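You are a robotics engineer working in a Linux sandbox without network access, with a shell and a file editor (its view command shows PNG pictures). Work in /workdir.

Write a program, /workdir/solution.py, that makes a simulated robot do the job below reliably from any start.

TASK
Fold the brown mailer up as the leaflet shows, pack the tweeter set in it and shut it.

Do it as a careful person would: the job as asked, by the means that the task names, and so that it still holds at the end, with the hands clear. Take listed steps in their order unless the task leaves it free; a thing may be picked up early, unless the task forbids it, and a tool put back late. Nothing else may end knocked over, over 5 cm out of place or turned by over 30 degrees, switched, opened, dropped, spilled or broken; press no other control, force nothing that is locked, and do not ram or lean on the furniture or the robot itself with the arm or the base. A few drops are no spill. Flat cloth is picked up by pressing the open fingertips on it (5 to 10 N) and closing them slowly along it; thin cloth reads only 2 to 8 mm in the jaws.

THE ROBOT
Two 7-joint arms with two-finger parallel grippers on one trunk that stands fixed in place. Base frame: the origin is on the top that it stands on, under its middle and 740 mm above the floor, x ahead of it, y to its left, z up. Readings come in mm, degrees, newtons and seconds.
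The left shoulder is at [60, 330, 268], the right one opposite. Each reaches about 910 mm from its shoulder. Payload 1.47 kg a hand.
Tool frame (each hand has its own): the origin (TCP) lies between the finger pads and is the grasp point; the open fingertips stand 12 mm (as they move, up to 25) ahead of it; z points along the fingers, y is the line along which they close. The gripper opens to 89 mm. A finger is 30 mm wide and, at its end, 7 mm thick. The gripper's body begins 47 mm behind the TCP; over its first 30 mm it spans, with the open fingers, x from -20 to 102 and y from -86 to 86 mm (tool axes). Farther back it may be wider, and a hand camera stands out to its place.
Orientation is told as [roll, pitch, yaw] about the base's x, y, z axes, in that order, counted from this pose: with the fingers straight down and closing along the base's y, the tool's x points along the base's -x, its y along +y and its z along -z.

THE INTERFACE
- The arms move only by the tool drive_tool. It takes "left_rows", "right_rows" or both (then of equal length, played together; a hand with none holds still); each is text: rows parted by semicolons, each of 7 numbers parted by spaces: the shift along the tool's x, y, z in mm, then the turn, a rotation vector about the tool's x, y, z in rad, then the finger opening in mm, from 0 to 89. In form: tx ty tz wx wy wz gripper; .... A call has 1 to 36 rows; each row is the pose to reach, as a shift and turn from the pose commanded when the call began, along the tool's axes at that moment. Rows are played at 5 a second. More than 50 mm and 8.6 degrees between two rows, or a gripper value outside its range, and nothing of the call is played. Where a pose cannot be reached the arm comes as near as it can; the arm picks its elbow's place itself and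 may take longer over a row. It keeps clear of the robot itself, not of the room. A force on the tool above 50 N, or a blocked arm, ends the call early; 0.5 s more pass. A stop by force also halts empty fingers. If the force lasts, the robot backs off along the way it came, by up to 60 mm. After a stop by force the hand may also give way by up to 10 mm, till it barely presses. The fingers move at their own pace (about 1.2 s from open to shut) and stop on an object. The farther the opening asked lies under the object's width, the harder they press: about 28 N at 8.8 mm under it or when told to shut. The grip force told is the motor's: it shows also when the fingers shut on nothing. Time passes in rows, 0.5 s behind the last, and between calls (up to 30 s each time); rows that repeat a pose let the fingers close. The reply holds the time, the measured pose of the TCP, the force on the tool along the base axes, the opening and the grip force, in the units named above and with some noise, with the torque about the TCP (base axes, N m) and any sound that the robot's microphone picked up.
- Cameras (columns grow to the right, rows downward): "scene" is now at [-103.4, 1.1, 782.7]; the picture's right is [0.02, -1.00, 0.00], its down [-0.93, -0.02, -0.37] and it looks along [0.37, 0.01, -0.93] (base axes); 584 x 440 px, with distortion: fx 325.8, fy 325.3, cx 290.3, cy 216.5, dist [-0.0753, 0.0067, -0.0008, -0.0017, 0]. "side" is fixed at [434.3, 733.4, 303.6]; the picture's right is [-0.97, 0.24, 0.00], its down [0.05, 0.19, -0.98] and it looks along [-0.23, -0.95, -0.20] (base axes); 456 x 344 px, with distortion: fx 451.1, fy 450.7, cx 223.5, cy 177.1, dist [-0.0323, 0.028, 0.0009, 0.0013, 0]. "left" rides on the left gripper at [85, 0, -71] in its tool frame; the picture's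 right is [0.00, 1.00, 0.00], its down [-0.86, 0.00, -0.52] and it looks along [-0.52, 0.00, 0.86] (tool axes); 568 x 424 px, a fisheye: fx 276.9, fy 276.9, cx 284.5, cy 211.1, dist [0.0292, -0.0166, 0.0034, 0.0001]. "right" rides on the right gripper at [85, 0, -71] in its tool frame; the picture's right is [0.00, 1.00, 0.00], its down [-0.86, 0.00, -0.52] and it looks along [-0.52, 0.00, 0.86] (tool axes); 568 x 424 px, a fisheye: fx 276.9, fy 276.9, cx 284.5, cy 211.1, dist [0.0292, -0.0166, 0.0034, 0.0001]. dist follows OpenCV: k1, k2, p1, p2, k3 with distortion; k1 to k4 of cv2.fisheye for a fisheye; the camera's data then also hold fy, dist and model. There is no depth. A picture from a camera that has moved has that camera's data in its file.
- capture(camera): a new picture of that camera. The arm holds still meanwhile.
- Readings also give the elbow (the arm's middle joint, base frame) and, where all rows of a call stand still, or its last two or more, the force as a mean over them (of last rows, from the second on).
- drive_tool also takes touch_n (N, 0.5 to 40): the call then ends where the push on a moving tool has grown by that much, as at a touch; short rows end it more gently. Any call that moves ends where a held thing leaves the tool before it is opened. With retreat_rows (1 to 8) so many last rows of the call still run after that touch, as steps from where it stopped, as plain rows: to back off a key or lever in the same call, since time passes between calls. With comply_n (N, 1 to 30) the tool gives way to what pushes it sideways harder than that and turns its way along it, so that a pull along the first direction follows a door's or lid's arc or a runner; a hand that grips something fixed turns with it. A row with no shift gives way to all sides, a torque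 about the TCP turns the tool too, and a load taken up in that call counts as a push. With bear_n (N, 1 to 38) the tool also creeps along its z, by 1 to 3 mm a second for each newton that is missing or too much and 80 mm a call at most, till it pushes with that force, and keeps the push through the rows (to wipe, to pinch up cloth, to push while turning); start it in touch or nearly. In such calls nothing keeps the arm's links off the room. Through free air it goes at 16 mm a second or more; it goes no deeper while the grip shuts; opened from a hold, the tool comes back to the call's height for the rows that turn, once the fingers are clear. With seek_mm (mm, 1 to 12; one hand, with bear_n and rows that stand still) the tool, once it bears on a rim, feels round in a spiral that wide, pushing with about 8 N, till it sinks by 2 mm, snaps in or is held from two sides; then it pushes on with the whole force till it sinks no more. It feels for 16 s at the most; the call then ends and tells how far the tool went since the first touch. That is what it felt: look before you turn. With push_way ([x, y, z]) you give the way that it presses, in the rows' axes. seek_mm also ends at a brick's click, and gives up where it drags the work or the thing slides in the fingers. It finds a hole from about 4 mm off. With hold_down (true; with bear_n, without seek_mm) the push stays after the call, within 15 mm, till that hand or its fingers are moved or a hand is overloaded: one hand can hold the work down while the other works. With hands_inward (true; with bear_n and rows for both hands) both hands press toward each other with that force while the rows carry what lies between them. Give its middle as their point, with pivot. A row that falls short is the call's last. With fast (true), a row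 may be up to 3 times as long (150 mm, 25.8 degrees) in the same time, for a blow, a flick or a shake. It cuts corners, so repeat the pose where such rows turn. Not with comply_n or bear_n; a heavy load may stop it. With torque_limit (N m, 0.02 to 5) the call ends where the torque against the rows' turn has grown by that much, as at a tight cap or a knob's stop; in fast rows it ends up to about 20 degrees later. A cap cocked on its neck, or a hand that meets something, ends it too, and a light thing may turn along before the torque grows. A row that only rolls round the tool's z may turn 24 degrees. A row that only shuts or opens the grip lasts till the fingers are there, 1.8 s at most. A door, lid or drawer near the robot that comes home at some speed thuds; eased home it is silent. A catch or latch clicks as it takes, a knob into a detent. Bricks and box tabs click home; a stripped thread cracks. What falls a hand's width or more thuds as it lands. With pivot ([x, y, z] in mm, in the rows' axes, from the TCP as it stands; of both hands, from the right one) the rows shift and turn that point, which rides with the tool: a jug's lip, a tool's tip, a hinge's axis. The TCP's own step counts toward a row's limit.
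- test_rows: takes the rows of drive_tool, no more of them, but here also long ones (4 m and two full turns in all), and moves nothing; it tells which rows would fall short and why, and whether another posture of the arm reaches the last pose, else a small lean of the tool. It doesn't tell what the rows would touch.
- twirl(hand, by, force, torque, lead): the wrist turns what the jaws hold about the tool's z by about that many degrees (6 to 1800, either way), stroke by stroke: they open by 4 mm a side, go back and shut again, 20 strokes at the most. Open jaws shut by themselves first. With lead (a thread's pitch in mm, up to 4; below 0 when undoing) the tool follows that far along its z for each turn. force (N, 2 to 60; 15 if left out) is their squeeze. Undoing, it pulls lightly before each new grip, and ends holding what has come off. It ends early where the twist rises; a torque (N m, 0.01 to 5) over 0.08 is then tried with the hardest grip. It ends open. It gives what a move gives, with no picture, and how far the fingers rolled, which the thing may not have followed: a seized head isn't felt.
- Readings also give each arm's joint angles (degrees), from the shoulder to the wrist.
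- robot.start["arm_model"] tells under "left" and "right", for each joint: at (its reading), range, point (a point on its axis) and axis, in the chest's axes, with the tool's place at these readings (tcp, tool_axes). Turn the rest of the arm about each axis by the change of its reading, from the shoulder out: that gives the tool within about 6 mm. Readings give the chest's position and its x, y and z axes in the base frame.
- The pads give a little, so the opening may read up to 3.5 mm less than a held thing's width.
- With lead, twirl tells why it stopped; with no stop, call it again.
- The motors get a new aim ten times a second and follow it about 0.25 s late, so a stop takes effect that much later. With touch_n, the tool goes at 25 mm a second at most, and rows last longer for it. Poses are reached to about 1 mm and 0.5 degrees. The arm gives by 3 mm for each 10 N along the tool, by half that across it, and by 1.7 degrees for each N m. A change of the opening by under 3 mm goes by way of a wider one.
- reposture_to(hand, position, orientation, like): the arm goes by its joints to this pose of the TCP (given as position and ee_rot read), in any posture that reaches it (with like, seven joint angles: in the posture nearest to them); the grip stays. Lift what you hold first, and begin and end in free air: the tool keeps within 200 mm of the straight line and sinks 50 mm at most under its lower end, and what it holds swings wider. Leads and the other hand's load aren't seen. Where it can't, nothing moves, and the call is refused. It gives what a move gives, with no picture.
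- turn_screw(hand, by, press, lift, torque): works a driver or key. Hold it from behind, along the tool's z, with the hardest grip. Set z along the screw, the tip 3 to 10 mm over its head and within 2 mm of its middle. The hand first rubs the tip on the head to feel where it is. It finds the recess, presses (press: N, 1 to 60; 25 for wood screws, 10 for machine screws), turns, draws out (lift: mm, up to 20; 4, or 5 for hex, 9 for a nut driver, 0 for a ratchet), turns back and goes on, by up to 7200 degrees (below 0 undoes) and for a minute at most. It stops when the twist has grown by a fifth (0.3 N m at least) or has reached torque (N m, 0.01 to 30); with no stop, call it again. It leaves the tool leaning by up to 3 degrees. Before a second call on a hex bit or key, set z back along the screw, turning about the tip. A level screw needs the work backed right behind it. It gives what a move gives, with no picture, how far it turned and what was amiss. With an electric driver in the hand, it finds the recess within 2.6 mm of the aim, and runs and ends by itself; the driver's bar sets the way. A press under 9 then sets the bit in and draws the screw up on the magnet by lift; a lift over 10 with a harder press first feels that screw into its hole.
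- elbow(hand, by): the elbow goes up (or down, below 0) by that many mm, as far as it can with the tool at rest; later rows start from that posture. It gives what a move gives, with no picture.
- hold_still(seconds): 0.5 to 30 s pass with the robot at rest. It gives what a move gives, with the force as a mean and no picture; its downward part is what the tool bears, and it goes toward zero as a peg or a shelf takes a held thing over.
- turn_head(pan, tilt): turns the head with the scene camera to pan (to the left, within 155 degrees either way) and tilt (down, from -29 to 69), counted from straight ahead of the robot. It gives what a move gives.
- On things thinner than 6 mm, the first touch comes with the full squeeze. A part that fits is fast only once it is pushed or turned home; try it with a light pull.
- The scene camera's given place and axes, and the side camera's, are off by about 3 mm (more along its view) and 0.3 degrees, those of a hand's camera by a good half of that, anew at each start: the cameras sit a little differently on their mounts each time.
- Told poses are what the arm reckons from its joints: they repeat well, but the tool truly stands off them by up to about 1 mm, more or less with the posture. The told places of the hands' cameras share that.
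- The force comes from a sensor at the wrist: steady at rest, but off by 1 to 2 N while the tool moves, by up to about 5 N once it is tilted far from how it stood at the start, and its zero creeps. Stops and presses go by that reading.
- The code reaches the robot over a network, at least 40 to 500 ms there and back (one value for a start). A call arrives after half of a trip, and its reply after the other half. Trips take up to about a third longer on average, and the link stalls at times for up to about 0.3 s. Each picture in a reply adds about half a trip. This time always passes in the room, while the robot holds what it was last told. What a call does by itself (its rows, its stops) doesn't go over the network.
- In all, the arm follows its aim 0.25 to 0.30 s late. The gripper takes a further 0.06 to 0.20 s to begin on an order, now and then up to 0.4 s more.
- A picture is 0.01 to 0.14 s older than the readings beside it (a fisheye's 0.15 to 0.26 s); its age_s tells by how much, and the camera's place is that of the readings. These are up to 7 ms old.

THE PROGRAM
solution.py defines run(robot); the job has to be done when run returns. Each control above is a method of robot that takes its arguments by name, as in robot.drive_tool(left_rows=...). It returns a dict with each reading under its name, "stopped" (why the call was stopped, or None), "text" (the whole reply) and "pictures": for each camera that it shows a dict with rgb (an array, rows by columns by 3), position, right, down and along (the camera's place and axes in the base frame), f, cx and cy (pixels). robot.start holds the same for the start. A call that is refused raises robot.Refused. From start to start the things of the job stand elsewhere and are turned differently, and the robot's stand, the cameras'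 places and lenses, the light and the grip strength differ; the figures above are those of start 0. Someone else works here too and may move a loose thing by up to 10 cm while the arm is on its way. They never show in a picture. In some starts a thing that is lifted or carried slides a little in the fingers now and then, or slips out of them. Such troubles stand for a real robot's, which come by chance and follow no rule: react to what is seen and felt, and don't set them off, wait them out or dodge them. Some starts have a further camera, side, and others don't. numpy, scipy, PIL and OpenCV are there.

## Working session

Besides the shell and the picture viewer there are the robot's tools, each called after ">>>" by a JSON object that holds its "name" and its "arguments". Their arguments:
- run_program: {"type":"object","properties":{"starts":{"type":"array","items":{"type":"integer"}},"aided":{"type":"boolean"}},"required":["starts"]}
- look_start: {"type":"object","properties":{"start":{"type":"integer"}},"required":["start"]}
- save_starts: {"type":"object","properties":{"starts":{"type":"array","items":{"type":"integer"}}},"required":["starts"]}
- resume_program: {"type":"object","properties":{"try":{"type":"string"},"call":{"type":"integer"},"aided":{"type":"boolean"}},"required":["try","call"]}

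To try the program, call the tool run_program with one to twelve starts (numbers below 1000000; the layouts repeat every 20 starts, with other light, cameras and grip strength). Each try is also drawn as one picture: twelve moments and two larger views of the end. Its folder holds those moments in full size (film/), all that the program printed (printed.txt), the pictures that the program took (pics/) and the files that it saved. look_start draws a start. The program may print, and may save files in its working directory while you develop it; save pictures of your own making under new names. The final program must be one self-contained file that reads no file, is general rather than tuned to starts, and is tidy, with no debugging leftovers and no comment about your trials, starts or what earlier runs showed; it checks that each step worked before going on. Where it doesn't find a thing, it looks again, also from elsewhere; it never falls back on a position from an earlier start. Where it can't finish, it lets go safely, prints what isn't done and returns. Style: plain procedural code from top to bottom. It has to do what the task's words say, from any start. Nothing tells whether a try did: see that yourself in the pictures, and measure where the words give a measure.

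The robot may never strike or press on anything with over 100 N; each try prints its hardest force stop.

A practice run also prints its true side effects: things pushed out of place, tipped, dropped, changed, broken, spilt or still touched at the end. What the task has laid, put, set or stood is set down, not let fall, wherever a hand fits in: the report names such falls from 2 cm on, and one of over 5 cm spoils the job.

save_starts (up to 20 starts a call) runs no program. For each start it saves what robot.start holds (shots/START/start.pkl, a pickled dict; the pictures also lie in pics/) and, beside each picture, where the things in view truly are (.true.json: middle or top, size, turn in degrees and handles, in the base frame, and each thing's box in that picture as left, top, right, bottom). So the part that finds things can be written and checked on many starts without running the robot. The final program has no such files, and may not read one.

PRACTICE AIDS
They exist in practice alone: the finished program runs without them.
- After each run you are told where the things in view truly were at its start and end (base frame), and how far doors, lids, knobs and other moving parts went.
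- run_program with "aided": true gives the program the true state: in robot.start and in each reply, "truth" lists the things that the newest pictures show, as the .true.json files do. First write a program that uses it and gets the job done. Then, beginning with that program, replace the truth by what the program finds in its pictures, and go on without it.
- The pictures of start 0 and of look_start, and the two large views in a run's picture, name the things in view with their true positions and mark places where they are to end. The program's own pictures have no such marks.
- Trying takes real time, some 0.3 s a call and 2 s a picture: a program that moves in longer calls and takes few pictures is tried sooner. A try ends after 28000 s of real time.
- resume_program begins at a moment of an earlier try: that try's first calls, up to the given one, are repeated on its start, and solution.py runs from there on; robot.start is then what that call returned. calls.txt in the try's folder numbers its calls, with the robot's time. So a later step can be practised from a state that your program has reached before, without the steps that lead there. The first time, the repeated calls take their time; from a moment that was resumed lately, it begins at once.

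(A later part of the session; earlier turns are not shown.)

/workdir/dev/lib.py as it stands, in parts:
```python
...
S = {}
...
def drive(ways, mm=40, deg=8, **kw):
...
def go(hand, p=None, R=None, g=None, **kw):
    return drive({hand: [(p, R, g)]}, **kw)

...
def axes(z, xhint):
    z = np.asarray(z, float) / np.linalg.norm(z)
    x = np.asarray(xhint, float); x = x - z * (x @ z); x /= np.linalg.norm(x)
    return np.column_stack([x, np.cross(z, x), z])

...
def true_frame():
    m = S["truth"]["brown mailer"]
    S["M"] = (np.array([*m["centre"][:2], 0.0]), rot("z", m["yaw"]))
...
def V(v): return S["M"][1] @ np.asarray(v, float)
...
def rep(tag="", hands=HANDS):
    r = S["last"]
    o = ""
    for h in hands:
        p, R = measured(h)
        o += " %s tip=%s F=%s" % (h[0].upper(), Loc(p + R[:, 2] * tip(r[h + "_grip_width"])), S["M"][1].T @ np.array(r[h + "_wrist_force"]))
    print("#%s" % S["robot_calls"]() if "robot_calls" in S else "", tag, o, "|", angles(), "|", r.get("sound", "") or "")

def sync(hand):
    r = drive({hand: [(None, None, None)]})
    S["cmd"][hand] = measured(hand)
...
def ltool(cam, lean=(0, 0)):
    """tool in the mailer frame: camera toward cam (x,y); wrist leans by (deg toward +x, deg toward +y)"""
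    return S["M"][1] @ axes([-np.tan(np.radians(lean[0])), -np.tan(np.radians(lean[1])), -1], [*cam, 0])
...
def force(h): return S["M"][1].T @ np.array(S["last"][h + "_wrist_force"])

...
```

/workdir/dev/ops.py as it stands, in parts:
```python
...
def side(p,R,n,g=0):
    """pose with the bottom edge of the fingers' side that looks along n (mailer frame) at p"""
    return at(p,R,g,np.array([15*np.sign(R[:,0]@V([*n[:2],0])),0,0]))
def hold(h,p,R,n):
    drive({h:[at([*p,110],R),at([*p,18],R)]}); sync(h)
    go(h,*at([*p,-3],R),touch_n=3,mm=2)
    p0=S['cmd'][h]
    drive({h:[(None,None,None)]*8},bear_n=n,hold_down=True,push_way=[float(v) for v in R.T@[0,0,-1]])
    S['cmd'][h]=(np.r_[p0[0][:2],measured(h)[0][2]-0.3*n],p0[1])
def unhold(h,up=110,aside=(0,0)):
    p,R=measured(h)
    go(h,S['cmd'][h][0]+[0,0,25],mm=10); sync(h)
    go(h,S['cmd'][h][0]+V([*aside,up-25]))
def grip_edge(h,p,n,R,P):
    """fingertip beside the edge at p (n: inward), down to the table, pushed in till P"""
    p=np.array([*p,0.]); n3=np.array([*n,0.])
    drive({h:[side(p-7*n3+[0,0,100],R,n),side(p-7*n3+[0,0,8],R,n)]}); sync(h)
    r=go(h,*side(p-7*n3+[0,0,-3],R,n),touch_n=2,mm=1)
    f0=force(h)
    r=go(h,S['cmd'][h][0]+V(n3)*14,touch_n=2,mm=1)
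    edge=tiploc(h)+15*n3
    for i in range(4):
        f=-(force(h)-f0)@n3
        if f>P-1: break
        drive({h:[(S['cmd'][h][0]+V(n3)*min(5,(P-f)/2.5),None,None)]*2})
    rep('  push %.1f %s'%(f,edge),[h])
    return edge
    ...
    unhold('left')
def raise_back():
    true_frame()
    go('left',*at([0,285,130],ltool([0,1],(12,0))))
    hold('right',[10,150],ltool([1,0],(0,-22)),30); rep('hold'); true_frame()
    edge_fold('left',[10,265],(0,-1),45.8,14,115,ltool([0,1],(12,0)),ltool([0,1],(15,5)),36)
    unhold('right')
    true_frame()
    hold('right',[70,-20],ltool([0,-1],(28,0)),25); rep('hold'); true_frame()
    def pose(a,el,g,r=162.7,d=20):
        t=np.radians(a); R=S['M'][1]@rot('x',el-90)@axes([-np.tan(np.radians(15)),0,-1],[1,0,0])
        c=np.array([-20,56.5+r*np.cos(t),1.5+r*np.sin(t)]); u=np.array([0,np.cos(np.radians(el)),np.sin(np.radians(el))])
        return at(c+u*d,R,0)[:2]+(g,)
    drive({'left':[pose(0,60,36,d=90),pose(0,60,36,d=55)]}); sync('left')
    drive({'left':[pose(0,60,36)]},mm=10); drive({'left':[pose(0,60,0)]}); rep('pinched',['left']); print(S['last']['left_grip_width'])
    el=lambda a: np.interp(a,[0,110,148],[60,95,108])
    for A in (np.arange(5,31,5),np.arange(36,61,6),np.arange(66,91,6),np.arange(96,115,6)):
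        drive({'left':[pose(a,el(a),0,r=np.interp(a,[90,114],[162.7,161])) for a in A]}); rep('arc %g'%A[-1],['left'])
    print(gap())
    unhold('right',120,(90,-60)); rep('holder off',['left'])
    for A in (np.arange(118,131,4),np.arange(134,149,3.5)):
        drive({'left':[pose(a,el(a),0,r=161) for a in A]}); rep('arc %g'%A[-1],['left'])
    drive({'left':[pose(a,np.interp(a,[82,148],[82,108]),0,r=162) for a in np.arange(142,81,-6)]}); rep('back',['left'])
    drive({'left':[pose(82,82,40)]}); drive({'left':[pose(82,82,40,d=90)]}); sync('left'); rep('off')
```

```bash
cd /workdir; cat $(dev/last)/log.txt | sed 's/  */ /g' | cut -c1-220
```

```text
 hold L tip=[42.8 38.6 2.2] F=[-4.4 9.6 30.3] R tip=[ 22.9 -122.6 104.1] F=[ 0.3 -0.4 -0.1] | M=[218.0, -143.0, 2.0] 2 tilt0 | 
 push 18.3 [ 41.4 -110.5 1.2] R tip=[ 41.4 -125.2 1.3] F=[ 1.5 -18.6 1.7] | M=[218.0, -144.0, 2.0] 2 tilt0 | 
 !! off right [-0.7 -5.8 3.7] [] []
 early R tip=[ 41.2 -111.9 35.5] F=[ -1.1 -24. 12.9] | M=[218.0, -143.0, 2.0] 1 tilt0 FW=40.2 | 
 top R tip=[ 41.2 -36.8 26.6] F=[-1.5 -9.4 9.8] | M=[218.0, -143.0, 2.0] 1 tilt0 FW=143.5 lfe=-17.9 rfe=-17.9 | 
(40.3, 'rear')
 off R tip=[ 41.2 -103.5 128.4] F=[ 0.1 -0.3 -0.1] | M=[218.0, -143.0, 2.0] 1 tilt0 FW=73.7 lfe=-5.7 rfe=-5.7 | 
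 hold L tip=[ 0.6 285.1 129.8] F=[-0.2 0.1 -0.1] R tip=[ 10.4 150.3 3.5] F=[-4.6 -8.3 31.6] | M=[218.0, -142.0, 2.0] 2 tilt0 FW=73.7 lt=1.1 | 
 push 13.2 [ 10.1 271.3 1. ] L tip=[ 10.6 280.8 1.3] F=[ 4.4 13.8 3.6] | M=[218.0, -142.0, 2.0] 2 tilt0 FW=73.6 lt=1.1 | 
 early L tip=[ 10.5 263.7 25.8] F=[-0.3 0.5 -0.1] | M=[218.0, -142.0, 2.0] 2 tilt0 FW=73.6 lt=1.1 | 
 top L tip=[ 10.1 218.3 33. ] F=[-0.2 0.5 0.1] | M=[218.0, -142.0, 2.0] 2 tilt0 FW=73.6 lt=1.1 | 
(22.6, 'body')
 off L tip=[ 9.9 274.3 115.1] F=[-0.1 0.3 -0.2] | M=[218.0, -142.0, 2.0] 2 tilt0 FW=73.6 lt=1.1 | 
 hold L tip=[ 9.8 274.3 115. ] F=[-0.1 0.3 -0.2] R tip=[ 70.2 -19.5 3.8] F=[-5.6 -2.8 23.1] | M=[218.0, -142.0, 2.0] 2 tilt0 FW=73.6 lfe=-5.7 rfe=-5.7 | 
 pinched L tip=[-19.7 229. 18.2] F=[-0.4 0.1 -0.1] | M=[218.0, -142.0, 2.0] 2 tilt0 FW=73.6 lfe=-5.7 rfe=-5.7 | 
0.0
 arc 30 L tip=[-20.1 203.8 101.6] F=[-0.3 0.2 0. ] | M=[219.0, -142.0, 2.0] 2 tilt0 FW=73.6 lfe=-5.7 rfe=-5.7 | 
 arc 60 L tip=[-20. 140.9 162.2] F=[ 0. 0.3 -0.3] | M=[219.0, -142.0, 2.0] 2 tilt0 FW=73.6 lfe=-5.7 rfe=-5.7 | 
 arc 90 L tip=[-19.7 56.2 184.1] F=[-0.1 0.3 0. ] | M=[219.0, -142.0, 2.0] 2 tilt0 FW=73.6 lfe=-5.7 rfe=-5.7 lt=1.1 | 
 !! off left [-1.1 41.5 12.6] [] ['left hand out of reach, approached as far as the arm can: row 2 (row 2: the arm would meet the other arm; short by 8.0 mm and 1.0 degrees)']
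 arc 114 L tip=[-19.7 28.4 180.9] F=[-0.1 0.5 -0.3] | M=[219.0, -142.0, 2.0] 2 tilt0 FW=73.6 lfe=-5.7 rfe=-5.7 lt=1.1 | 
(36.6, 'flange')
 holder off L tip=[-19.5 28.6 180.9] F=[-0.2 0.5 -0.1] | M=[219.0, -142.0, 2.0] 2 tilt0 FW=73.6 lfe=-5.7 rfe=-5.7 lt=1.1 | 
 !! off left [-0.3 40.3 15.1] [] []
 arc 130 L tip=[-19. -12.7 159.2] F=[-0.1 0.5 0. ] | M=[219.0, -142.0, 2.0] 2 tilt0 FW=73.6 lfe=-5.7 rfe=-5.7 lt=1.1 | 
 !! off left [-1. 37.6 19.4] [] []
 arc 148 L tip=[-19.7 -50.6 124.7] F=[0.2 0.2 0. ] | M=[219.0, -142.0, 2.0] 2 tilt0 FW=73.6 lfe=-5.7 rfe=-5.7 lt=1.1 | 
 !! off left [-1.1 42.9 4.3] [] []
 back L tip=[-19.6 122.9 186.3] F=[-0.1 0.2 -0.3] | M=[219.0, -142.0, 2.0] 2 tilt0 FW=73.6 rfe=-5.7 | 
 !! off left [-0.9 43. 4.1] [] []
 !! off left [-1.6 49.3 2.8] [] []
 !! off left [-1.5 49.1 3. ] [] []
 off L tip=[-19.7 139. 255.4] F=[-0.3 0.1 -0.1] R tip=[160.2 -80.8 115.5] F=[-0.1 -0.4 -0.5] | M=[219.0, -142.0, 2.0] 2 tilt0 FW=73.6 lfe=-5.7 rfe=-5.7 | 
```

```bash
cd /workdir; python - <<'E'
s=open('dev/ops.py').read()
a=s.index('def grip_edge'); b=s.index('def raise_back')
s=s[:a]+'''def press_edge(h,n3,P,f0):
    r=go(h,S['cmd'][h][0]+V(n3)*14,touch_n=min(P,3),mm=1)
    for i in range(5):
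        f=-(force(h)-f0)@n3
        if f>P*0.85: break
        drive({h:[(S['cmd'][h][0]+V(n3)*min(5,(P-f)/2.8),None,None)]*2})
    rep('  push %.1f'%f,[h])
def edge_fold(h,p,n,L,P,tops,R,Rlate,r=43):
    """lift the flap whose free edge is at p (n: toward the crease, L away) and fold it to top degrees"""
    n3=np.array([*n,0.]); up=np.array([0,0,1.]); p=np.array([*p,0.]); crease=p+[0,0,1.5]+n3*L
    drive({h:[side(p-7*n3+[0,0,100],R,n),side(p-7*n3+[0,0,8],R,n)]}); sync(h); f0=force(h)
    go(h,*side(p-7*n3+[0,0,-3],R,n),touch_n=2,mm=1)
    low=S['cmd'][h][0]
    press_edge(h,n3,P,f0); p0=S['cmd'][h][0]
    arc=lambda a,slack=0,drop=0:(p0+V(n3*(L*(1-np.cos(np.radians(a)))-slack)+up*(L*np.sin(np.radians(a))-drop)),R,0)
    drive({h:[arc(a) for a in (8,16,24,30)]}); rep('first',[h])
    drive({h:[(low+[0,0,15],R,0),(low,R,0)]}); rep('low',[h])
    press_edge(h,n3,P*0.5,f0); p0=S['cmd'][h][0]
    def late(a):
        t=np.radians(a); u=np.interp(a,[50,100],[0,1]); RR=R@Rot.from_rotvec(u*Rot.from_matrix(R.T@Rlate).as_rotvec()).as_matrix()
        if a<90: return side(crease-n3*(L*np.cos(t)-np.interp(a,[20,60],[P*0.17,0.5]))+up*(L*np.sin(t)-(L-r)),RR,n)
        return side(crease-n3*(r*np.cos(t)-0.5*np.sin(t))+up*(r*np.sin(t)-1.5*np.cos(t)),RR,n)
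    drive({h:[late(a) for a in (20,26,33,40,50)]}); rep('early',[h]); back=50
    for top in tops:
        drive({h:[late(a) for a in np.arange(back+10,top,10)]+[late(top)]*2}); rep('top',[h])
        back=top*0.5-15
        drive({h:[late(a) for a in np.arange(top,back,-12)]+[late(back)]}); rep('back',[h])
    drive({h:[(late(back)[0]+V(-n3*10+up*10),None,None),(late(back)[0]+V(-n3*10+up*90),None,None)]}); sync(h); rep('off',[h])
def fold_front():
    true_frame()
    hold('left',[42,40],ltool([1,0],(0,25)),30); rep('hold'); true_frame()
    edge_fold('right',[42,-109.7],(0,1),53.2,18,[148,148,148,152],ltool([0,-1],(10,0)),ltool([0,-1],(15,-10)))
    unhold('left')
'''+s[b:]
s=s.replace("45.8,14,115,","45.8,18,[120],")
s=s.replace("hold('right',[70,-20],ltool([0,-1],(28,0)),25)","hold('right',[78,-15],ltool([0,-1],(35,-5)),25)")
s=s.replace("axes([-np.tan(np.radians(15)),0,-1],[1,0,0])","axes([-np.tan(np.radians(15)),0,-1],[-1,0,0])")
open('dev/ops.py','w').write(s)
E
```

```text
(no output)
```

>>> {"name": "resume_program", "arguments": {"try": "014_start7", "call": 36, "aided": true}}

```text
start 7: the program ran to its end; ended at 198 s after 74 calls; force stops 0; side effects: none; picture: runs/019_start7/film.png
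truly, at the start (base frame, mm): brown mailer middle [246.0, -151.0, 2.0], turned 79.0 degrees; tweeter set middle [205.0, 242.0, 19.0], turned 65.0 degrees; brown mailer inside top [242.0, -150.0, 3.0], turned 79.0 degrees; brown mailer right inner wall middle [280.0, 30.0, 2.0], turned to 0.0 degrees (shut 90.0, open 0.0); brown mailer left front ear middle [305.0, -283.0, 2.0], turned to -0.0 degrees (shut 90.0, open 0.0); brown mailer right wall top middle [275.0, 1.0, 2.0], turned to 0.0 degrees (shut 90.0, open 0.0); brown mailer right front ear middle [349.0, -48.0, 2.0], turned to -0.0 degrees (shut 90.0, open 0.0); brown mailer right outer wall middle [269.0, -28.0, 2.0], turned to -0.0 degrees (shut 90.0, open 0.0); brown mailer front wall middle [328.0, -166.0, 2.0], turned to 0.0 degrees (shut 90.0, open 0.0); brown mailer left wall top middle [218.0, -303.0, 2.0], turned to 0.0 degrees (shut 90.0, open 0.0); brown mailer left outer wall middle [224.0, -274.0, 2.0], turned to -0.0 degrees (shut 90.0, open 0.0); brown mailer left inner wall middle [213.0, -332.0, 2.0], turned to 0.0 degrees (shut 90.0, open 0.0); brown mailer right back ear middle [188.0, -18.0, 2.0], turned to 0.0 degrees (shut 90.0, open 0.0); brown mailer left back ear middle [144.0, -254.0, 2.0], turned to 0.0 degrees (shut 90.0, open 0.0); brown mailer right lid wing middle [103.0, -16.0, 2.0], turned to 0.0 degrees (shut 90.0, open 0.0); brown mailer back wall middle [165.0, -136.0, 2.0], turned to -0.0 degrees (shut 90.0, open 0.0)
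truly, at the end (base frame, mm): brown mailer middle [259.0, -40.0, 3.0], turned 13.0 degrees; tweeter set middle [205.0, 242.0, 19.0], turned 65.0 degrees; brown mailer inside top [258.0, -36.0, 5.0], turned 13.0 degrees; brown mailer tuck flap middle [209.0, 182.0, 50.0], turned to 50.6 degrees (shut 90.0, open 0.0); brown mailer lid middle [223.0, 119.0, 20.0], turned to 0.2 degrees (shut 90.0, open 0.0); brown mailer left lid wing middle [119.0, 96.0, 20.0], turned to 0.3 degrees (shut 90.0, open 0.0); brown mailer right front ear middle [389.0, -76.0, 30.0], turned to -11.6 degrees (shut 90.0, open 0.0); brown mailer right lid wing middle [326.0, 143.0, 21.0], turned to 0.4 degrees (shut 90.0, open 0.0); brown mailer front wall middle [272.0, -98.0, 31.0], turned to 83.0 degrees (shut 90.0, open 0.0); brown mailer back wall middle [241.0, 41.0, 6.0], turned to 11.7 degrees (shut 90.0, open 0.0); brown mailer left back ear middle [124.0, 13.0, 6.0], turned to 0.1 degrees (shut 90.0, open 0.0); brown mailer right outer wall middle [381.0, -13.0, 3.0], turned to -0.1 degrees (shut 90.0, open 0.0); brown mailer right wall top middle [410.0, -6.0, 3.0], turned to -0.1 degrees (shut 90.0, open 0.0); brown mailer right back ear middle [358.0, 65.0, 6.0], turned to 0.1 degrees (shut 90.0, open 0.0); brown mailer right inner wall middle [438.0, 0.0, 3.0], turned to -0.1 degrees (shut 90.0, open 0.0); brown mailer left front ear middle [156.0, -128.0, 30.0], turned to -9.4 degrees (shut 90.0, open 0.0)
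truly, parts that move: brown mailer right inner wall turns from 90 (shut) to 0 (open) degrees: 0 at the start, -0.1 to 0 on the way, -0.1 at the end; brown mailer left front ear turns from 90 (shut) to 0 (open) degrees: -0 at the start, -28.9 to 0.3 on the way, -9.4 at the end; brown mailer right wall top turns from 90 (shut) to 0 (open) degrees: 0 at the start, -0.1 to 0 on the way, -0.1 at the end; brown mailer right front ear turns from 90 (shut) to 0 (open) degrees: -0 at the start, -28.9 to -0 on the way, -11.6 at the end; brown mailer right outer wall turns from 90 (shut) to 0 (open) degrees: -0 at the start, -0.1 to 0.5 on the way, -0.1 at the end; brown mailer front wall turns from 90 (shut) to 0 (open) degrees: 0 at the start, -0.4 to 147.6 on the way, 83 at the end; brown mailer left wall top turns from 90 (shut) to 0 (open) degrees: 0 at the start, 0 to 1.1 on the way, 1.1 at the end; brown mailer left outer wall turns from 90 (shut) to 0 (open) degrees: -0 at the start, -0 to 4.9 on the way, 4.9 at the end
```

```bash
cd /workdir; cat $(dev/last)/log.txt | sed 's/  */ /g; s/tilt0//; s/lt=1.1//' | cut -c1-200
```

```text
 hold L tip=[42.8 38.6 2.2] F=[-4.4 9.6 30.3] R tip=[ 22.9 -122.6 104.1] F=[ 0.3 -0.4 -0.1] | M=[218.0, -143.0, 2.0] 2  | 
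 push 18.4 R tip=[ 41.3 -125.2 1.3] F=[ 1.7 -18.8 1.6] | M=[218.0, -144.0, 2.0] 2  | 
 first R tip=[ 41.1 -117.4 28.3] F=[ 1. -15.9 2.7] | M=[218.0, -143.0, 2.0] 1  FW=30.7 | 
 low R tip=[ 41.4 -131.2 1.3] F=[ 0.2 -0.6 -0.1] | M=[218.0, -143.0, 2.0] 1  FW=9.9 | 
 push 10.6 R tip=[ 41.7 -124.2 1.3] F=[ 1.7 -11. 0.8] | M=[218.0, -143.0, 2.0] 1  FW=10.1 | 
 early R tip=[ 41.9 -106.9 32.9] F=[ 1.4 -9.5 3.3] | M=[218.0, -143.0, 2.0] 1  FW=50.2 | 
 top R tip=[ 41.3 -37.9 26.2] F=[ -1.2 -10.7 8.8] | M=[218.0, -143.0, 2.0] 1  FW=143.4 lfe=-17.6 rfe=-17.6 | 
 back R tip=[ 41.5 -98.7 37. ] F=[-0.2 -0.4 -0.1] | M=[218.0, -143.0, 2.0] 1  FW=73.7 lfe=-5.6 rfe=-5.6 | 
 top R tip=[ 41.6 -37.1 26. ] F=[ -0.3 -10.7 7.6] | M=[218.0, -143.0, 2.0] 1  FW=144.4 lfe=-20.6 rfe=-20.6 | 
 back R tip=[ 41.5 -98.6 36.7] F=[-0. -0.1 -0.3] | M=[218.0, -143.0, 2.0] 1  FW=78.1 lfe=-6.9 rfe=-6.9 | 
 top R tip=[ 41.1 -37. 25.8] F=[ -0.9 -11. 7.1] | M=[218.0, -144.0, 2.0] 1  FW=144.8 lfe=-22 rfe=-22 | 
 back R tip=[ 41.3 -98.5 36.4] F=[-0. -0.1 -0.2] | M=[218.0, -144.0, 2.0] 1  FW=80.9 lfe=-7.7 rfe=-7.7 | 
 top R tip=[ 41.2 -35.9 24.1] F=[ -2.4 -10.9 11.2] | M=[218.0, -144.0, 2.0] 1  FW=147.6 lfe=-28.9 rfe=-28.9 | 
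 back R tip=[ 41.2 -96.6 37.3] F=[-0.2 -0.1 -0.2] | M=[219.0, -144.0, 2.0] 1  FW=83.5 lfe=-11.6 rfe=-11.6 | 
 off R tip=[ 40.8 -107.6 126.9] F=[ 0.1 -0.1 -0.4] | M=[219.0, -144.0, 2.0] 1  FW=83.5 lfe=-11.6 rfe=-11.6 | 
 hold L tip=[ 1.1 285.3 130.6] F=[ 0. 0.5 -0.1] R tip=[ 10.4 150.2 3.5] F=[-5.5 -8.4 29.7] | M=[218.0, -142.0, 2.0] 1  FW=83.5  | 
 !! off left [ 0.8 6.4 -0.1] [] []
 push 16.6 L tip=[ 11.2 281.4 1. ] F=[ 4.9 17. 3.8] | M=[218.0, -142.0, 2.0] 1  FW=83.5  | 
 !! off left [-0.8 6.6 -1.5] [] []
 first L tip=[ 9.5 275.5 22.5] F=[ 2.7 16.9 2.2] | M=[218.0, -142.0, 2.0] 2  FW=83.5  TF=26.2 | 
 low L tip=[ 10.7 286.6 1. ] F=[-0.2 0.2 -0.3] | M=[218.0, -142.0, 2.0] 2  FW=83.5  TF=7.4 | 
 push 10.9 L tip=[ 11. 280.9 1. ] F=[ 2.2 11.3 3. ] | M=[218.0, -142.0, 2.0] 2  FW=83.5  TF=7.4 | 
 !! off left [0.3 5.5 0.2] [] []
 early L tip=[ 10.4 268.1 27. ] F=[ 0.6 13.6 6.1] | M=[218.0, -142.0, 2.0] 2  FW=83.5  TF=44.8 | 
 top L tip=[ 10.5 218.1 31.2] F=[0.2 5.1 0.8] | M=[218.0, -142.0, 2.0] 2  FW=83.5  TF=120.4 | 
 back L tip=[ 10.7 265.7 24.1] F=[0. 0.1 0.1] | M=[219.0, -142.0, 2.0] 2  FW=83.5  TF=60.9 | 
 off L tip=[ 10.5 275.4 114. ] F=[-0.1 0.6 0. ] | M=[219.0, -142.0, 2.0] 2  FW=83.5  TF=60.9 | 
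 hold L tip=[ 15.2 275.3 113.9] F=[-0.1 0.1 0. ] R tip=[ 78.5 -14.6 4.6] F=[-5.6 -2.4 24.4] | M=[218.0, -142.0, 2.0] 2  FW=83.5 lfe=-11.6 rfe=-11.6 TF=60.9 | 
 pinched L tip=[-20.3 229.2 18.9] F=[-0.5 0. -0.2] | M=[219.0, -142.0, 2.0] 2  FW=83.5 lfe=-11.6 rfe=-11.6 TF=59.8 | 
2.9
 arc 30 L tip=[-20.5 203.9 99.8] F=[ 1.4 -3.9 -4.9] | M=[219.0, -142.0, 2.0] 2  FW=83.5 BW=22.8 lfe=-11.6 rfe=-11.6 LID=8.6 TF=38.5 | 
 !! off left [ -2.3 46.5 -37.2] [] ["left hand out of reach, approached as far as the arm can: row 2 (row 2: the arm would meet the robot's body; short by 3.0 mm and 0.0 degrees)"]
 arc 60 L tip=[-20.9 185.9 125.1] F=[-0.9 0. -2.8] | M=[219.0, -142.0, 2.0] 2  FW=83.4 BW=33.1 lfe=-11.6 rfe=-11.6 LID=8.7 TF=32.5 | 
 !! off left [ -5.5 134.2 -58.8] [] ["left hand out of reach, approached as far as the arm can: row 1 (row 1: the arm would meet the robot's body; short by 18.0 mm and 2.0 degrees)"]
 arc 90 L tip=[-20.9 185. 126.1] F=[-0.2 -0.6 -3.3] | M=[219.0, -142.0, 2.0] 2  FW=83.4 BW=33.6 lfe=-11.6 rfe=-11.6 LID=8.8 TF=31.7 | 
 !! off left [ -8. 205.6 -42.9] [] ["left hand out of reach, approached as far as the arm can: row 1 (row 1: the arm would meet the robot's body; short by 18.0 mm and 2.0 degrees)"]
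 arc 114 L tip=[-20.9 185. 126.2] F=[-0.2 -0.7 -3.5] | M=[219.0, -142.0, 2.0] 2  FW=83.4 BW=33.6 lfe=-11.6 rfe=-11.6 LID=8.8 TF=31.6 | 
(185.1, 'body2')
 holder off L tip=[-20.2 185.4 126.7] F=[-0.4 0.4 -0.4] | M=[221.0, -157.0, 14.0] 2 tilt12 FW=83.1 BW=15.8 rfe=-11.6 ro=0.5 LID=1.9 TF=43.7 | 
 !! off left [ -8.8 248. -18. ] [] ["left hand out of reach, approached as far as the arm can: row 1 (row 1: the arm would meet the robot's body; short by 12.0 mm and 1.0 degrees)"]
 arc 130 L tip=[-20.2 185.4 126.7] F=[-0.2 0.1 -0.2] | M=[221.0, -157.0, 14.0] 2 tilt12 FW=83.1 BW=15.8 rfe=-11.6 ro=0.5 LID=1.9 TF=43.7 | 
 !! off left [-10.1 285.6 21.2] [] ["left hand out of reach, approached as far as the arm can: row 1 (row 1: the arm would meet the robot's body; short by 12.0 mm and 1.0 degrees)"]
 arc 148 L tip=[-20.2 185.4 126.7] F=[-0.2 0.1 -0.5] | M=[221.0, -157.0, 14.0] 2 tilt12 FW=83.1 BW=15.8 rfe=-11.6 ro=0.5 LID=1.9 TF=43.7 | 
 !! off left [ -7.7 233.9 -55.4] [] ["left hand out of reach, approached as far as the arm can: row 8 (row 8: the arm would meet the robot's body; short by 19.0 mm and 2.0 degrees)"]
 back L tip=[-19.5 306. 129.8] F=[ 1.8 -0.4 -0.1] | M=[256.0, -41.0, 38.0] 8 tilt15 FW=83.1 BW=12 rfe=-11.6 lo=4.9 ro=0.5 LID=-0.8 TF=32.4 | 
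 !! off left [ -7.8 233.7 -56.2] [] []
 !! off left [ -7.9 226.2 -122.9] [] ["left hand out of reach, approached as far as the arm can: row 1 (row 1: the arm would meet the robot's body; short by 32.0 mm and 0.0 degrees)"]
 !! off left [ -7.7 226.1 -122.9] [] []
 off L tip=[-19.7 308.4 132.8] F=[-0.3 -0.2 -0.1] R tip=[168.3 -75.1 116. ] F=[ 0.1 -0.3 -0.5] | M=[259.0, -40.0, 3.0] 13 tilt2 FW=83 BW=11.7 lfe=-9.4 rfe=-11.6 TF=50.6 | 
```

```bash
cd /workdir; ls; ls runs | tail -5; cat dev/lib.py
```

```text
dev
m0.png
m10.png
pics
runs
shots
solution.py
start0
v.png
v2.png
015_start7
016_start7
017_start7
018_start7
019_start7
import numpy as np, cv2, json, pickle
from scipy.spatial.transform import Rotation as Rot, Slerp
np.set_printoptions(suppress=True, precision=1, linewidth=160)
R0 = np.diag([-1.0, 1.0, -1.0])
HANDS = ("left", "right")
S = {}

def rot(axis, deg):
    v = np.eye(3)["xyz".index(axis)] if isinstance(axis, str) else np.asarray(axis, float) / np.linalg.norm(axis)
    return Rot.from_rotvec(v * np.radians(deg)).as_matrix()

def measured(hand):
    r = S["last"]
    return np.array(r[hand + "_position"], float), Rot.from_euler("xyz", r[hand + "_ee_rot"], degrees=True).as_matrix() @ R0

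def begin(robot):
    S["robot"] = robot; S["last"] = robot.start; S["n"] = 0
    S["cmd"] = {h: measured(h) for h in HANDS}
    S["grip"] = {h: min(89, max(0, robot.start[h + "_grip_width"])) for h in HANDS}
    S["truth"] = {}
    note(robot.start)

def note(r):
    S["last"] = r
    for t in r.get("truth", None) or []:
        if isinstance(t, dict): S["truth"][t["name"]] = t
    return r

def steps(p0, R0_, p1, R1, mm, deg):
    ang = np.degrees(Rot.from_matrix(R0_.T @ R1).magnitude())
    return max(1, int(np.ceil(max(np.linalg.norm(p1 - p0) / mm, ang / deg) - 1e-6)))

def expand(ways, mm=40, deg=8):
    """ways: {hand: [(p,R,g),...]} equal length; returns dense rows"""
    cur = {h: (S["cmd"][h][0], S["cmd"][h][1], S["grip"][h]) for h in ways}
    out = {h: [] for h in ways}
    for i in range(max(len(w) for w in ways.values())):
        nxt = {}
        for h, w in ways.items():
            p, R, g = w[min(i, len(w) - 1)]
            nxt[h] = (cur[h][0] if p is None else np.asarray(p, float), cur[h][1] if R is None else R, cur[h][2] if g is None else g)
        n = max(steps(*cur[h][:2], *nxt[h][:2], mm, deg) for h in ways)
        for h in ways:
            a, b = cur[h], nxt[h]
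            w = Rot.from_matrix(a[1].T @ b[1]).as_rotvec()
            for k in range(1, n + 1):
                out[h].append((a[0] + (b[0] - a[0]) * k / n, a[1] @ Rot.from_rotvec(w * k / n).as_matrix(), a[2] + (b[2] - a[2]) * k / n))
        cur = nxt
    return out

def rows_text(hand, rows):
    p0, Rc = S["cmd"][hand]
    return "; ".join("%.2f %.2f %.2f %.5f %.5f %.5f %.1f" % (*(Rc.T @ (p - p0)), *Rot.from_matrix(Rc.T @ R).as_rotvec(), min(89, max(0, g))) for p, R, g in rows)

def drive(ways, mm=40, deg=8, **kw):
    dense = expand(ways, mm, deg)
    n = len(next(iter(dense.values())))
    i = 0
    while i < n:
        j = min(n, i + 36)
        for h in dense:
            for k in range(i, j):
                if Rot.from_matrix(S["cmd"][h][1].T @ dense[h][k][1]).magnitude() > 2.8:
                    j = min(j, k); break
        before = dict(S["cmd"])
        args = {h + "_rows": rows_text(h, dense[h][i:j]) for h in dense}
        r = note(S["robot"].drive_tool(**args, **kw))
        S["n"] += 1
        trace(r, list(dense), kw)
        for h in dense:
            p, R, g = dense[h][j - 1]
            S["grip"][h] = g
            S["cmd"][h] = (p, R)
            if r["stopped"] or "bear_n" in kw or "comply_n" in kw:
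                pm, Rm = measured(h)
                moved = np.linalg.norm(p - before[h][0]) > 0.01 or "bear_n" in kw
                if moved:
                    f = Rm.T @ np.array(r[h + "_wrist_force"])
                    if "bear_n" in kw and not r["stopped"]:
                        d = R[:, 2] @ (pm - p) - 0.3 * f[2]
                        S["cmd"][h] = (p + R[:, 2] * d, R)
                    else:
                        line = [before[h]] + [x[:2] for x in dense[h][i:j]]
                        best = None
                        for (a, Ra), (b, Rb) in zip(line, line[1:]):
                            t = np.clip((pm - a) @ (b - a) / ((b - a) @ (b - a) + 1e-9), 0, 1)
                            c = a + (b - a) * t
                            if best is None or np.linalg.norm(c - pm) < best[0]:
                                best = (np.linalg.norm(c - pm), c, Ra @ Rot.from_rotvec(Rot.from_matrix(Ra.T @ Rb).as_rotvec() * t).as_matrix())
                        S["cmd"][h] = best[1:]
            else:
                e = np.linalg.norm(measured(h)[0] - p)
                if e > 5: print("  !! off", h, measured(h)[0] - p, [(k, v) for k, v in r.items() if "short" in k or "note" in k], [l for l in r["text"].split("\n") if "short" in l or "reach" in l])
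        if r["stopped"]:
            if "touch_n" not in kw: print("  stopped:", r["stopped"][:90])
            return r
        i = j
    return r

def go(hand, p=None, R=None, g=None, **kw):
    return drive({hand: [(p, R, g)]}, **kw)

def down(yaw):
    return rot("z", yaw) @ R0

def show(tag=""):
    r = S["last"]
    print(tag, "t=%.1f" % r["t"], " ".join("%s p=%s r=%s F=%s g=%.1f" % (h[0], np.array(r[h + "_position"]), np.array(r[h + "_ee_rot"]), np.array(r[h + "_wrist_force"]), r[h + "_grip_width"]) for h in HANDS))

def snap(cam):
    r = S["robot"].capture(camera=cam)
    if "left_position" in r: note(r)
    else:
        for t in r.get("truth", None) or []: S["truth"][t["name"]] = t
    return r["pictures"][cam]

from kin import *
import io
LOG = open("log.txt", "w")
_print = print
def print(*a):
    _print(*a, file=LOG); LOG.flush()

def joints(hand):
    return np.array(S["last"][hand + "_joint angles"])

def repose(hand, p, R, q=None):
    p = np.asarray(p, float)
    if q is None: q, e = natural(hand, p, R)
    eul = Rot.from_matrix(R @ R0).as_euler("xyz", degrees=True)
    r = note(S["robot"].reposture_to(hand=hand, position=[float(v) for v in p], orientation=[float(v) for v in eul], like=[float(v) for v in q]))
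    S["cmd"][hand] = (p, R) if np.linalg.norm(measured(hand)[0] - p) < 2 else measured(hand)
    print("repose", hand, q, joints(hand), measured(hand)[0] - p, r["stopped"])
    return r

def tip(g):
    s = (g / 2 - 9) / 55
    return 12 + 55 * np.sqrt(1 - s * s) - 42.0

def axes(z, xhint):
    z = np.asarray(z, float) / np.linalg.norm(z)
    x = np.asarray(xhint, float); x = x - z * (x @ z); x /= np.linalg.norm(x)
    return np.column_stack([x, np.cross(z, x), z])

SHORT = {"front wall": "FW", "back wall": "BW", "left front ear": "lfe", "right front ear": "rfe", "left back ear": "lbe", "right back ear": "rbe", "left outer wall": "lo", "left wall top": "lt", "left inner wall": "li", "right outer wall": "ro", "right wall top": "rt", "right inner wall": "ri", "lid": "LID", "left lid wing": "lw", "right lid wing": "rw", "tuck flap": "TF"}
def angles():
    T = {t["name"]: t for t in S["last"].get("truth") or []}
    m = T.get("brown mailer")
    s = "" if not m else "M=%s %g tilt%g " % (m["centre"], m["yaw"], m["tilt"])
    return s + " ".join("%s=%g" % (v, T["brown mailer " + k]["now"]) for k, v in SHORT.items() if "brown mailer " + k in T and abs(T["brown mailer " + k]["now"]) > 0.4)

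def true_frame():
    m = S["truth"]["brown mailer"]
    S["M"] = (np.array([*m["centre"][:2], 0.0]), rot("z", m["yaw"]))
def W(p): return S["M"][0] + S["M"][1] @ np.asarray(p, float)
def V(v): return S["M"][1] @ np.asarray(v, float)
def Loc(p): return S["M"][1].T @ (np.asarray(p, float) - S["M"][0])
def tool(z, x): return axes(V(z), V(x))
def at(p, R, g=0, off=(0, 0, 0)):
    """pose with the fingertips' middle (plus off, tool axes) at mailer point p"""
    return W(p) - R @ (np.array([0, 0, tip(g)]) + off), R, g
def rep(tag="", hands=HANDS):
    r = S["last"]
    o = ""
    for h in hands:
        p, R = measured(h)
        o += " %s tip=%s F=%s" % (h[0].upper(), Loc(p + R[:, 2] * tip(r[h + "_grip_width"])), S["M"][1].T @ np.array(r[h + "_wrist_force"]))
    print("#%s" % S["robot_calls"]() if "robot_calls" in S else "", tag, o, "|", angles(), "|", r.get("sound", "") or "")

def sync(hand):
    r = drive({hand: [(None, None, None)]})
    S["cmd"][hand] = measured(hand)
def tiploc(h):
    p, R = measured(h)
    return Loc(p + R[:, 2] * tip(S["last"][h + "_grip_width"]))
def hold(h, p, R, n=10, g=0):
    go(h, *at(np.add(p, [0, 0, 15]), R, g))
    go(h, *at(np.add(p, [0, 0, -5]), R, g), touch_n=3, mm=2)
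    way = [float(v) for v in R.T @ [0, 0, -1]]
    p0 = S["cmd"][h]
    drive({h: [(None, None, None)] * 5}, bear_n=n, hold_down=True, push_way=way)
    S["cmd"][h] = (np.r_[p0[0][:2], measured(h)[0][2] - 0.3 * n], p0[1])
def still(h, n=3):
    return drive({h: [(None, None, None)] * n})

def vert(az=0, lean=(0, 0)):
    """tool pointing down, camera toward azimuth az; the wrist leans by lean=(deg toward +x, deg toward +y)"""
    return axes([-np.tan(np.radians(lean[0])), -np.tan(np.radians(lean[1])), -1], [np.cos(np.radians(az)), np.sin(np.radians(az)), 0])
def tipat(p, R, g=0, off=(0, 0, 0)):
    return np.asarray(p, float) - R @ (np.array([0, 0, tip(g)]) + off), R, g
HOME = {"left": np.array([300, 230, 260.0]), "right": np.array([300, -230, 260.0])}
def go_home(g=0):
    order = sorted(HANDS, key=lambda h: -measured(h)[0][1] * (1 if h == "left" else -1))
    for h in order:
        repose(h, HOME[h], vert(0))
    drive({h: [(None, None, g)] * 6 for h in HANDS})

def ltool(cam, lean=(0, 0)):
    """tool in the mailer frame: camera toward cam (x,y); wrist leans by (deg toward +x, deg toward +y)"""
    return S["M"][1] @ axes([-np.tan(np.radians(lean[0])), -np.tan(np.radians(lean[1])), -1], [*cam, 0])
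def face(p, R, n, g=0):
    """pose with the bottom edge of the finger face that looks along n (mailer frame) at p"""
    return at(p, R, g, np.array([0, (7 + g / 2) * np.sign(R[:, 1] @ V([*n, 0])), 0]))
def lift_off(h, dz=100):
    go(h, measured(h)[0] + [0, 0, 0], None) if False else None
    go(h, S["cmd"][h][0] + [0, 0, dz]); sync(h)
def force(h): return S["M"][1].T @ np.array(S["last"][h + "_wrist_force"])

TRACE = open("trace.txt", "w")
def trace(r, hands, kw):
    if "M" not in S: return
    o = "t=%.1f %s" % (r["t"], ",".join("%s=%s" % kv for kv in kw.items() if kv[0] != "push_way"))
    for h in hands:
        o += " %s %s F%s g%.0f" % (h[0].upper(), tiploc(h), force(h), r[h + "_grip_width"])
    _print(o, "STOP" if r["stopped"] else "", angles(), r.get("sound", "") or "", file=TRACE); TRACE.flush()
```

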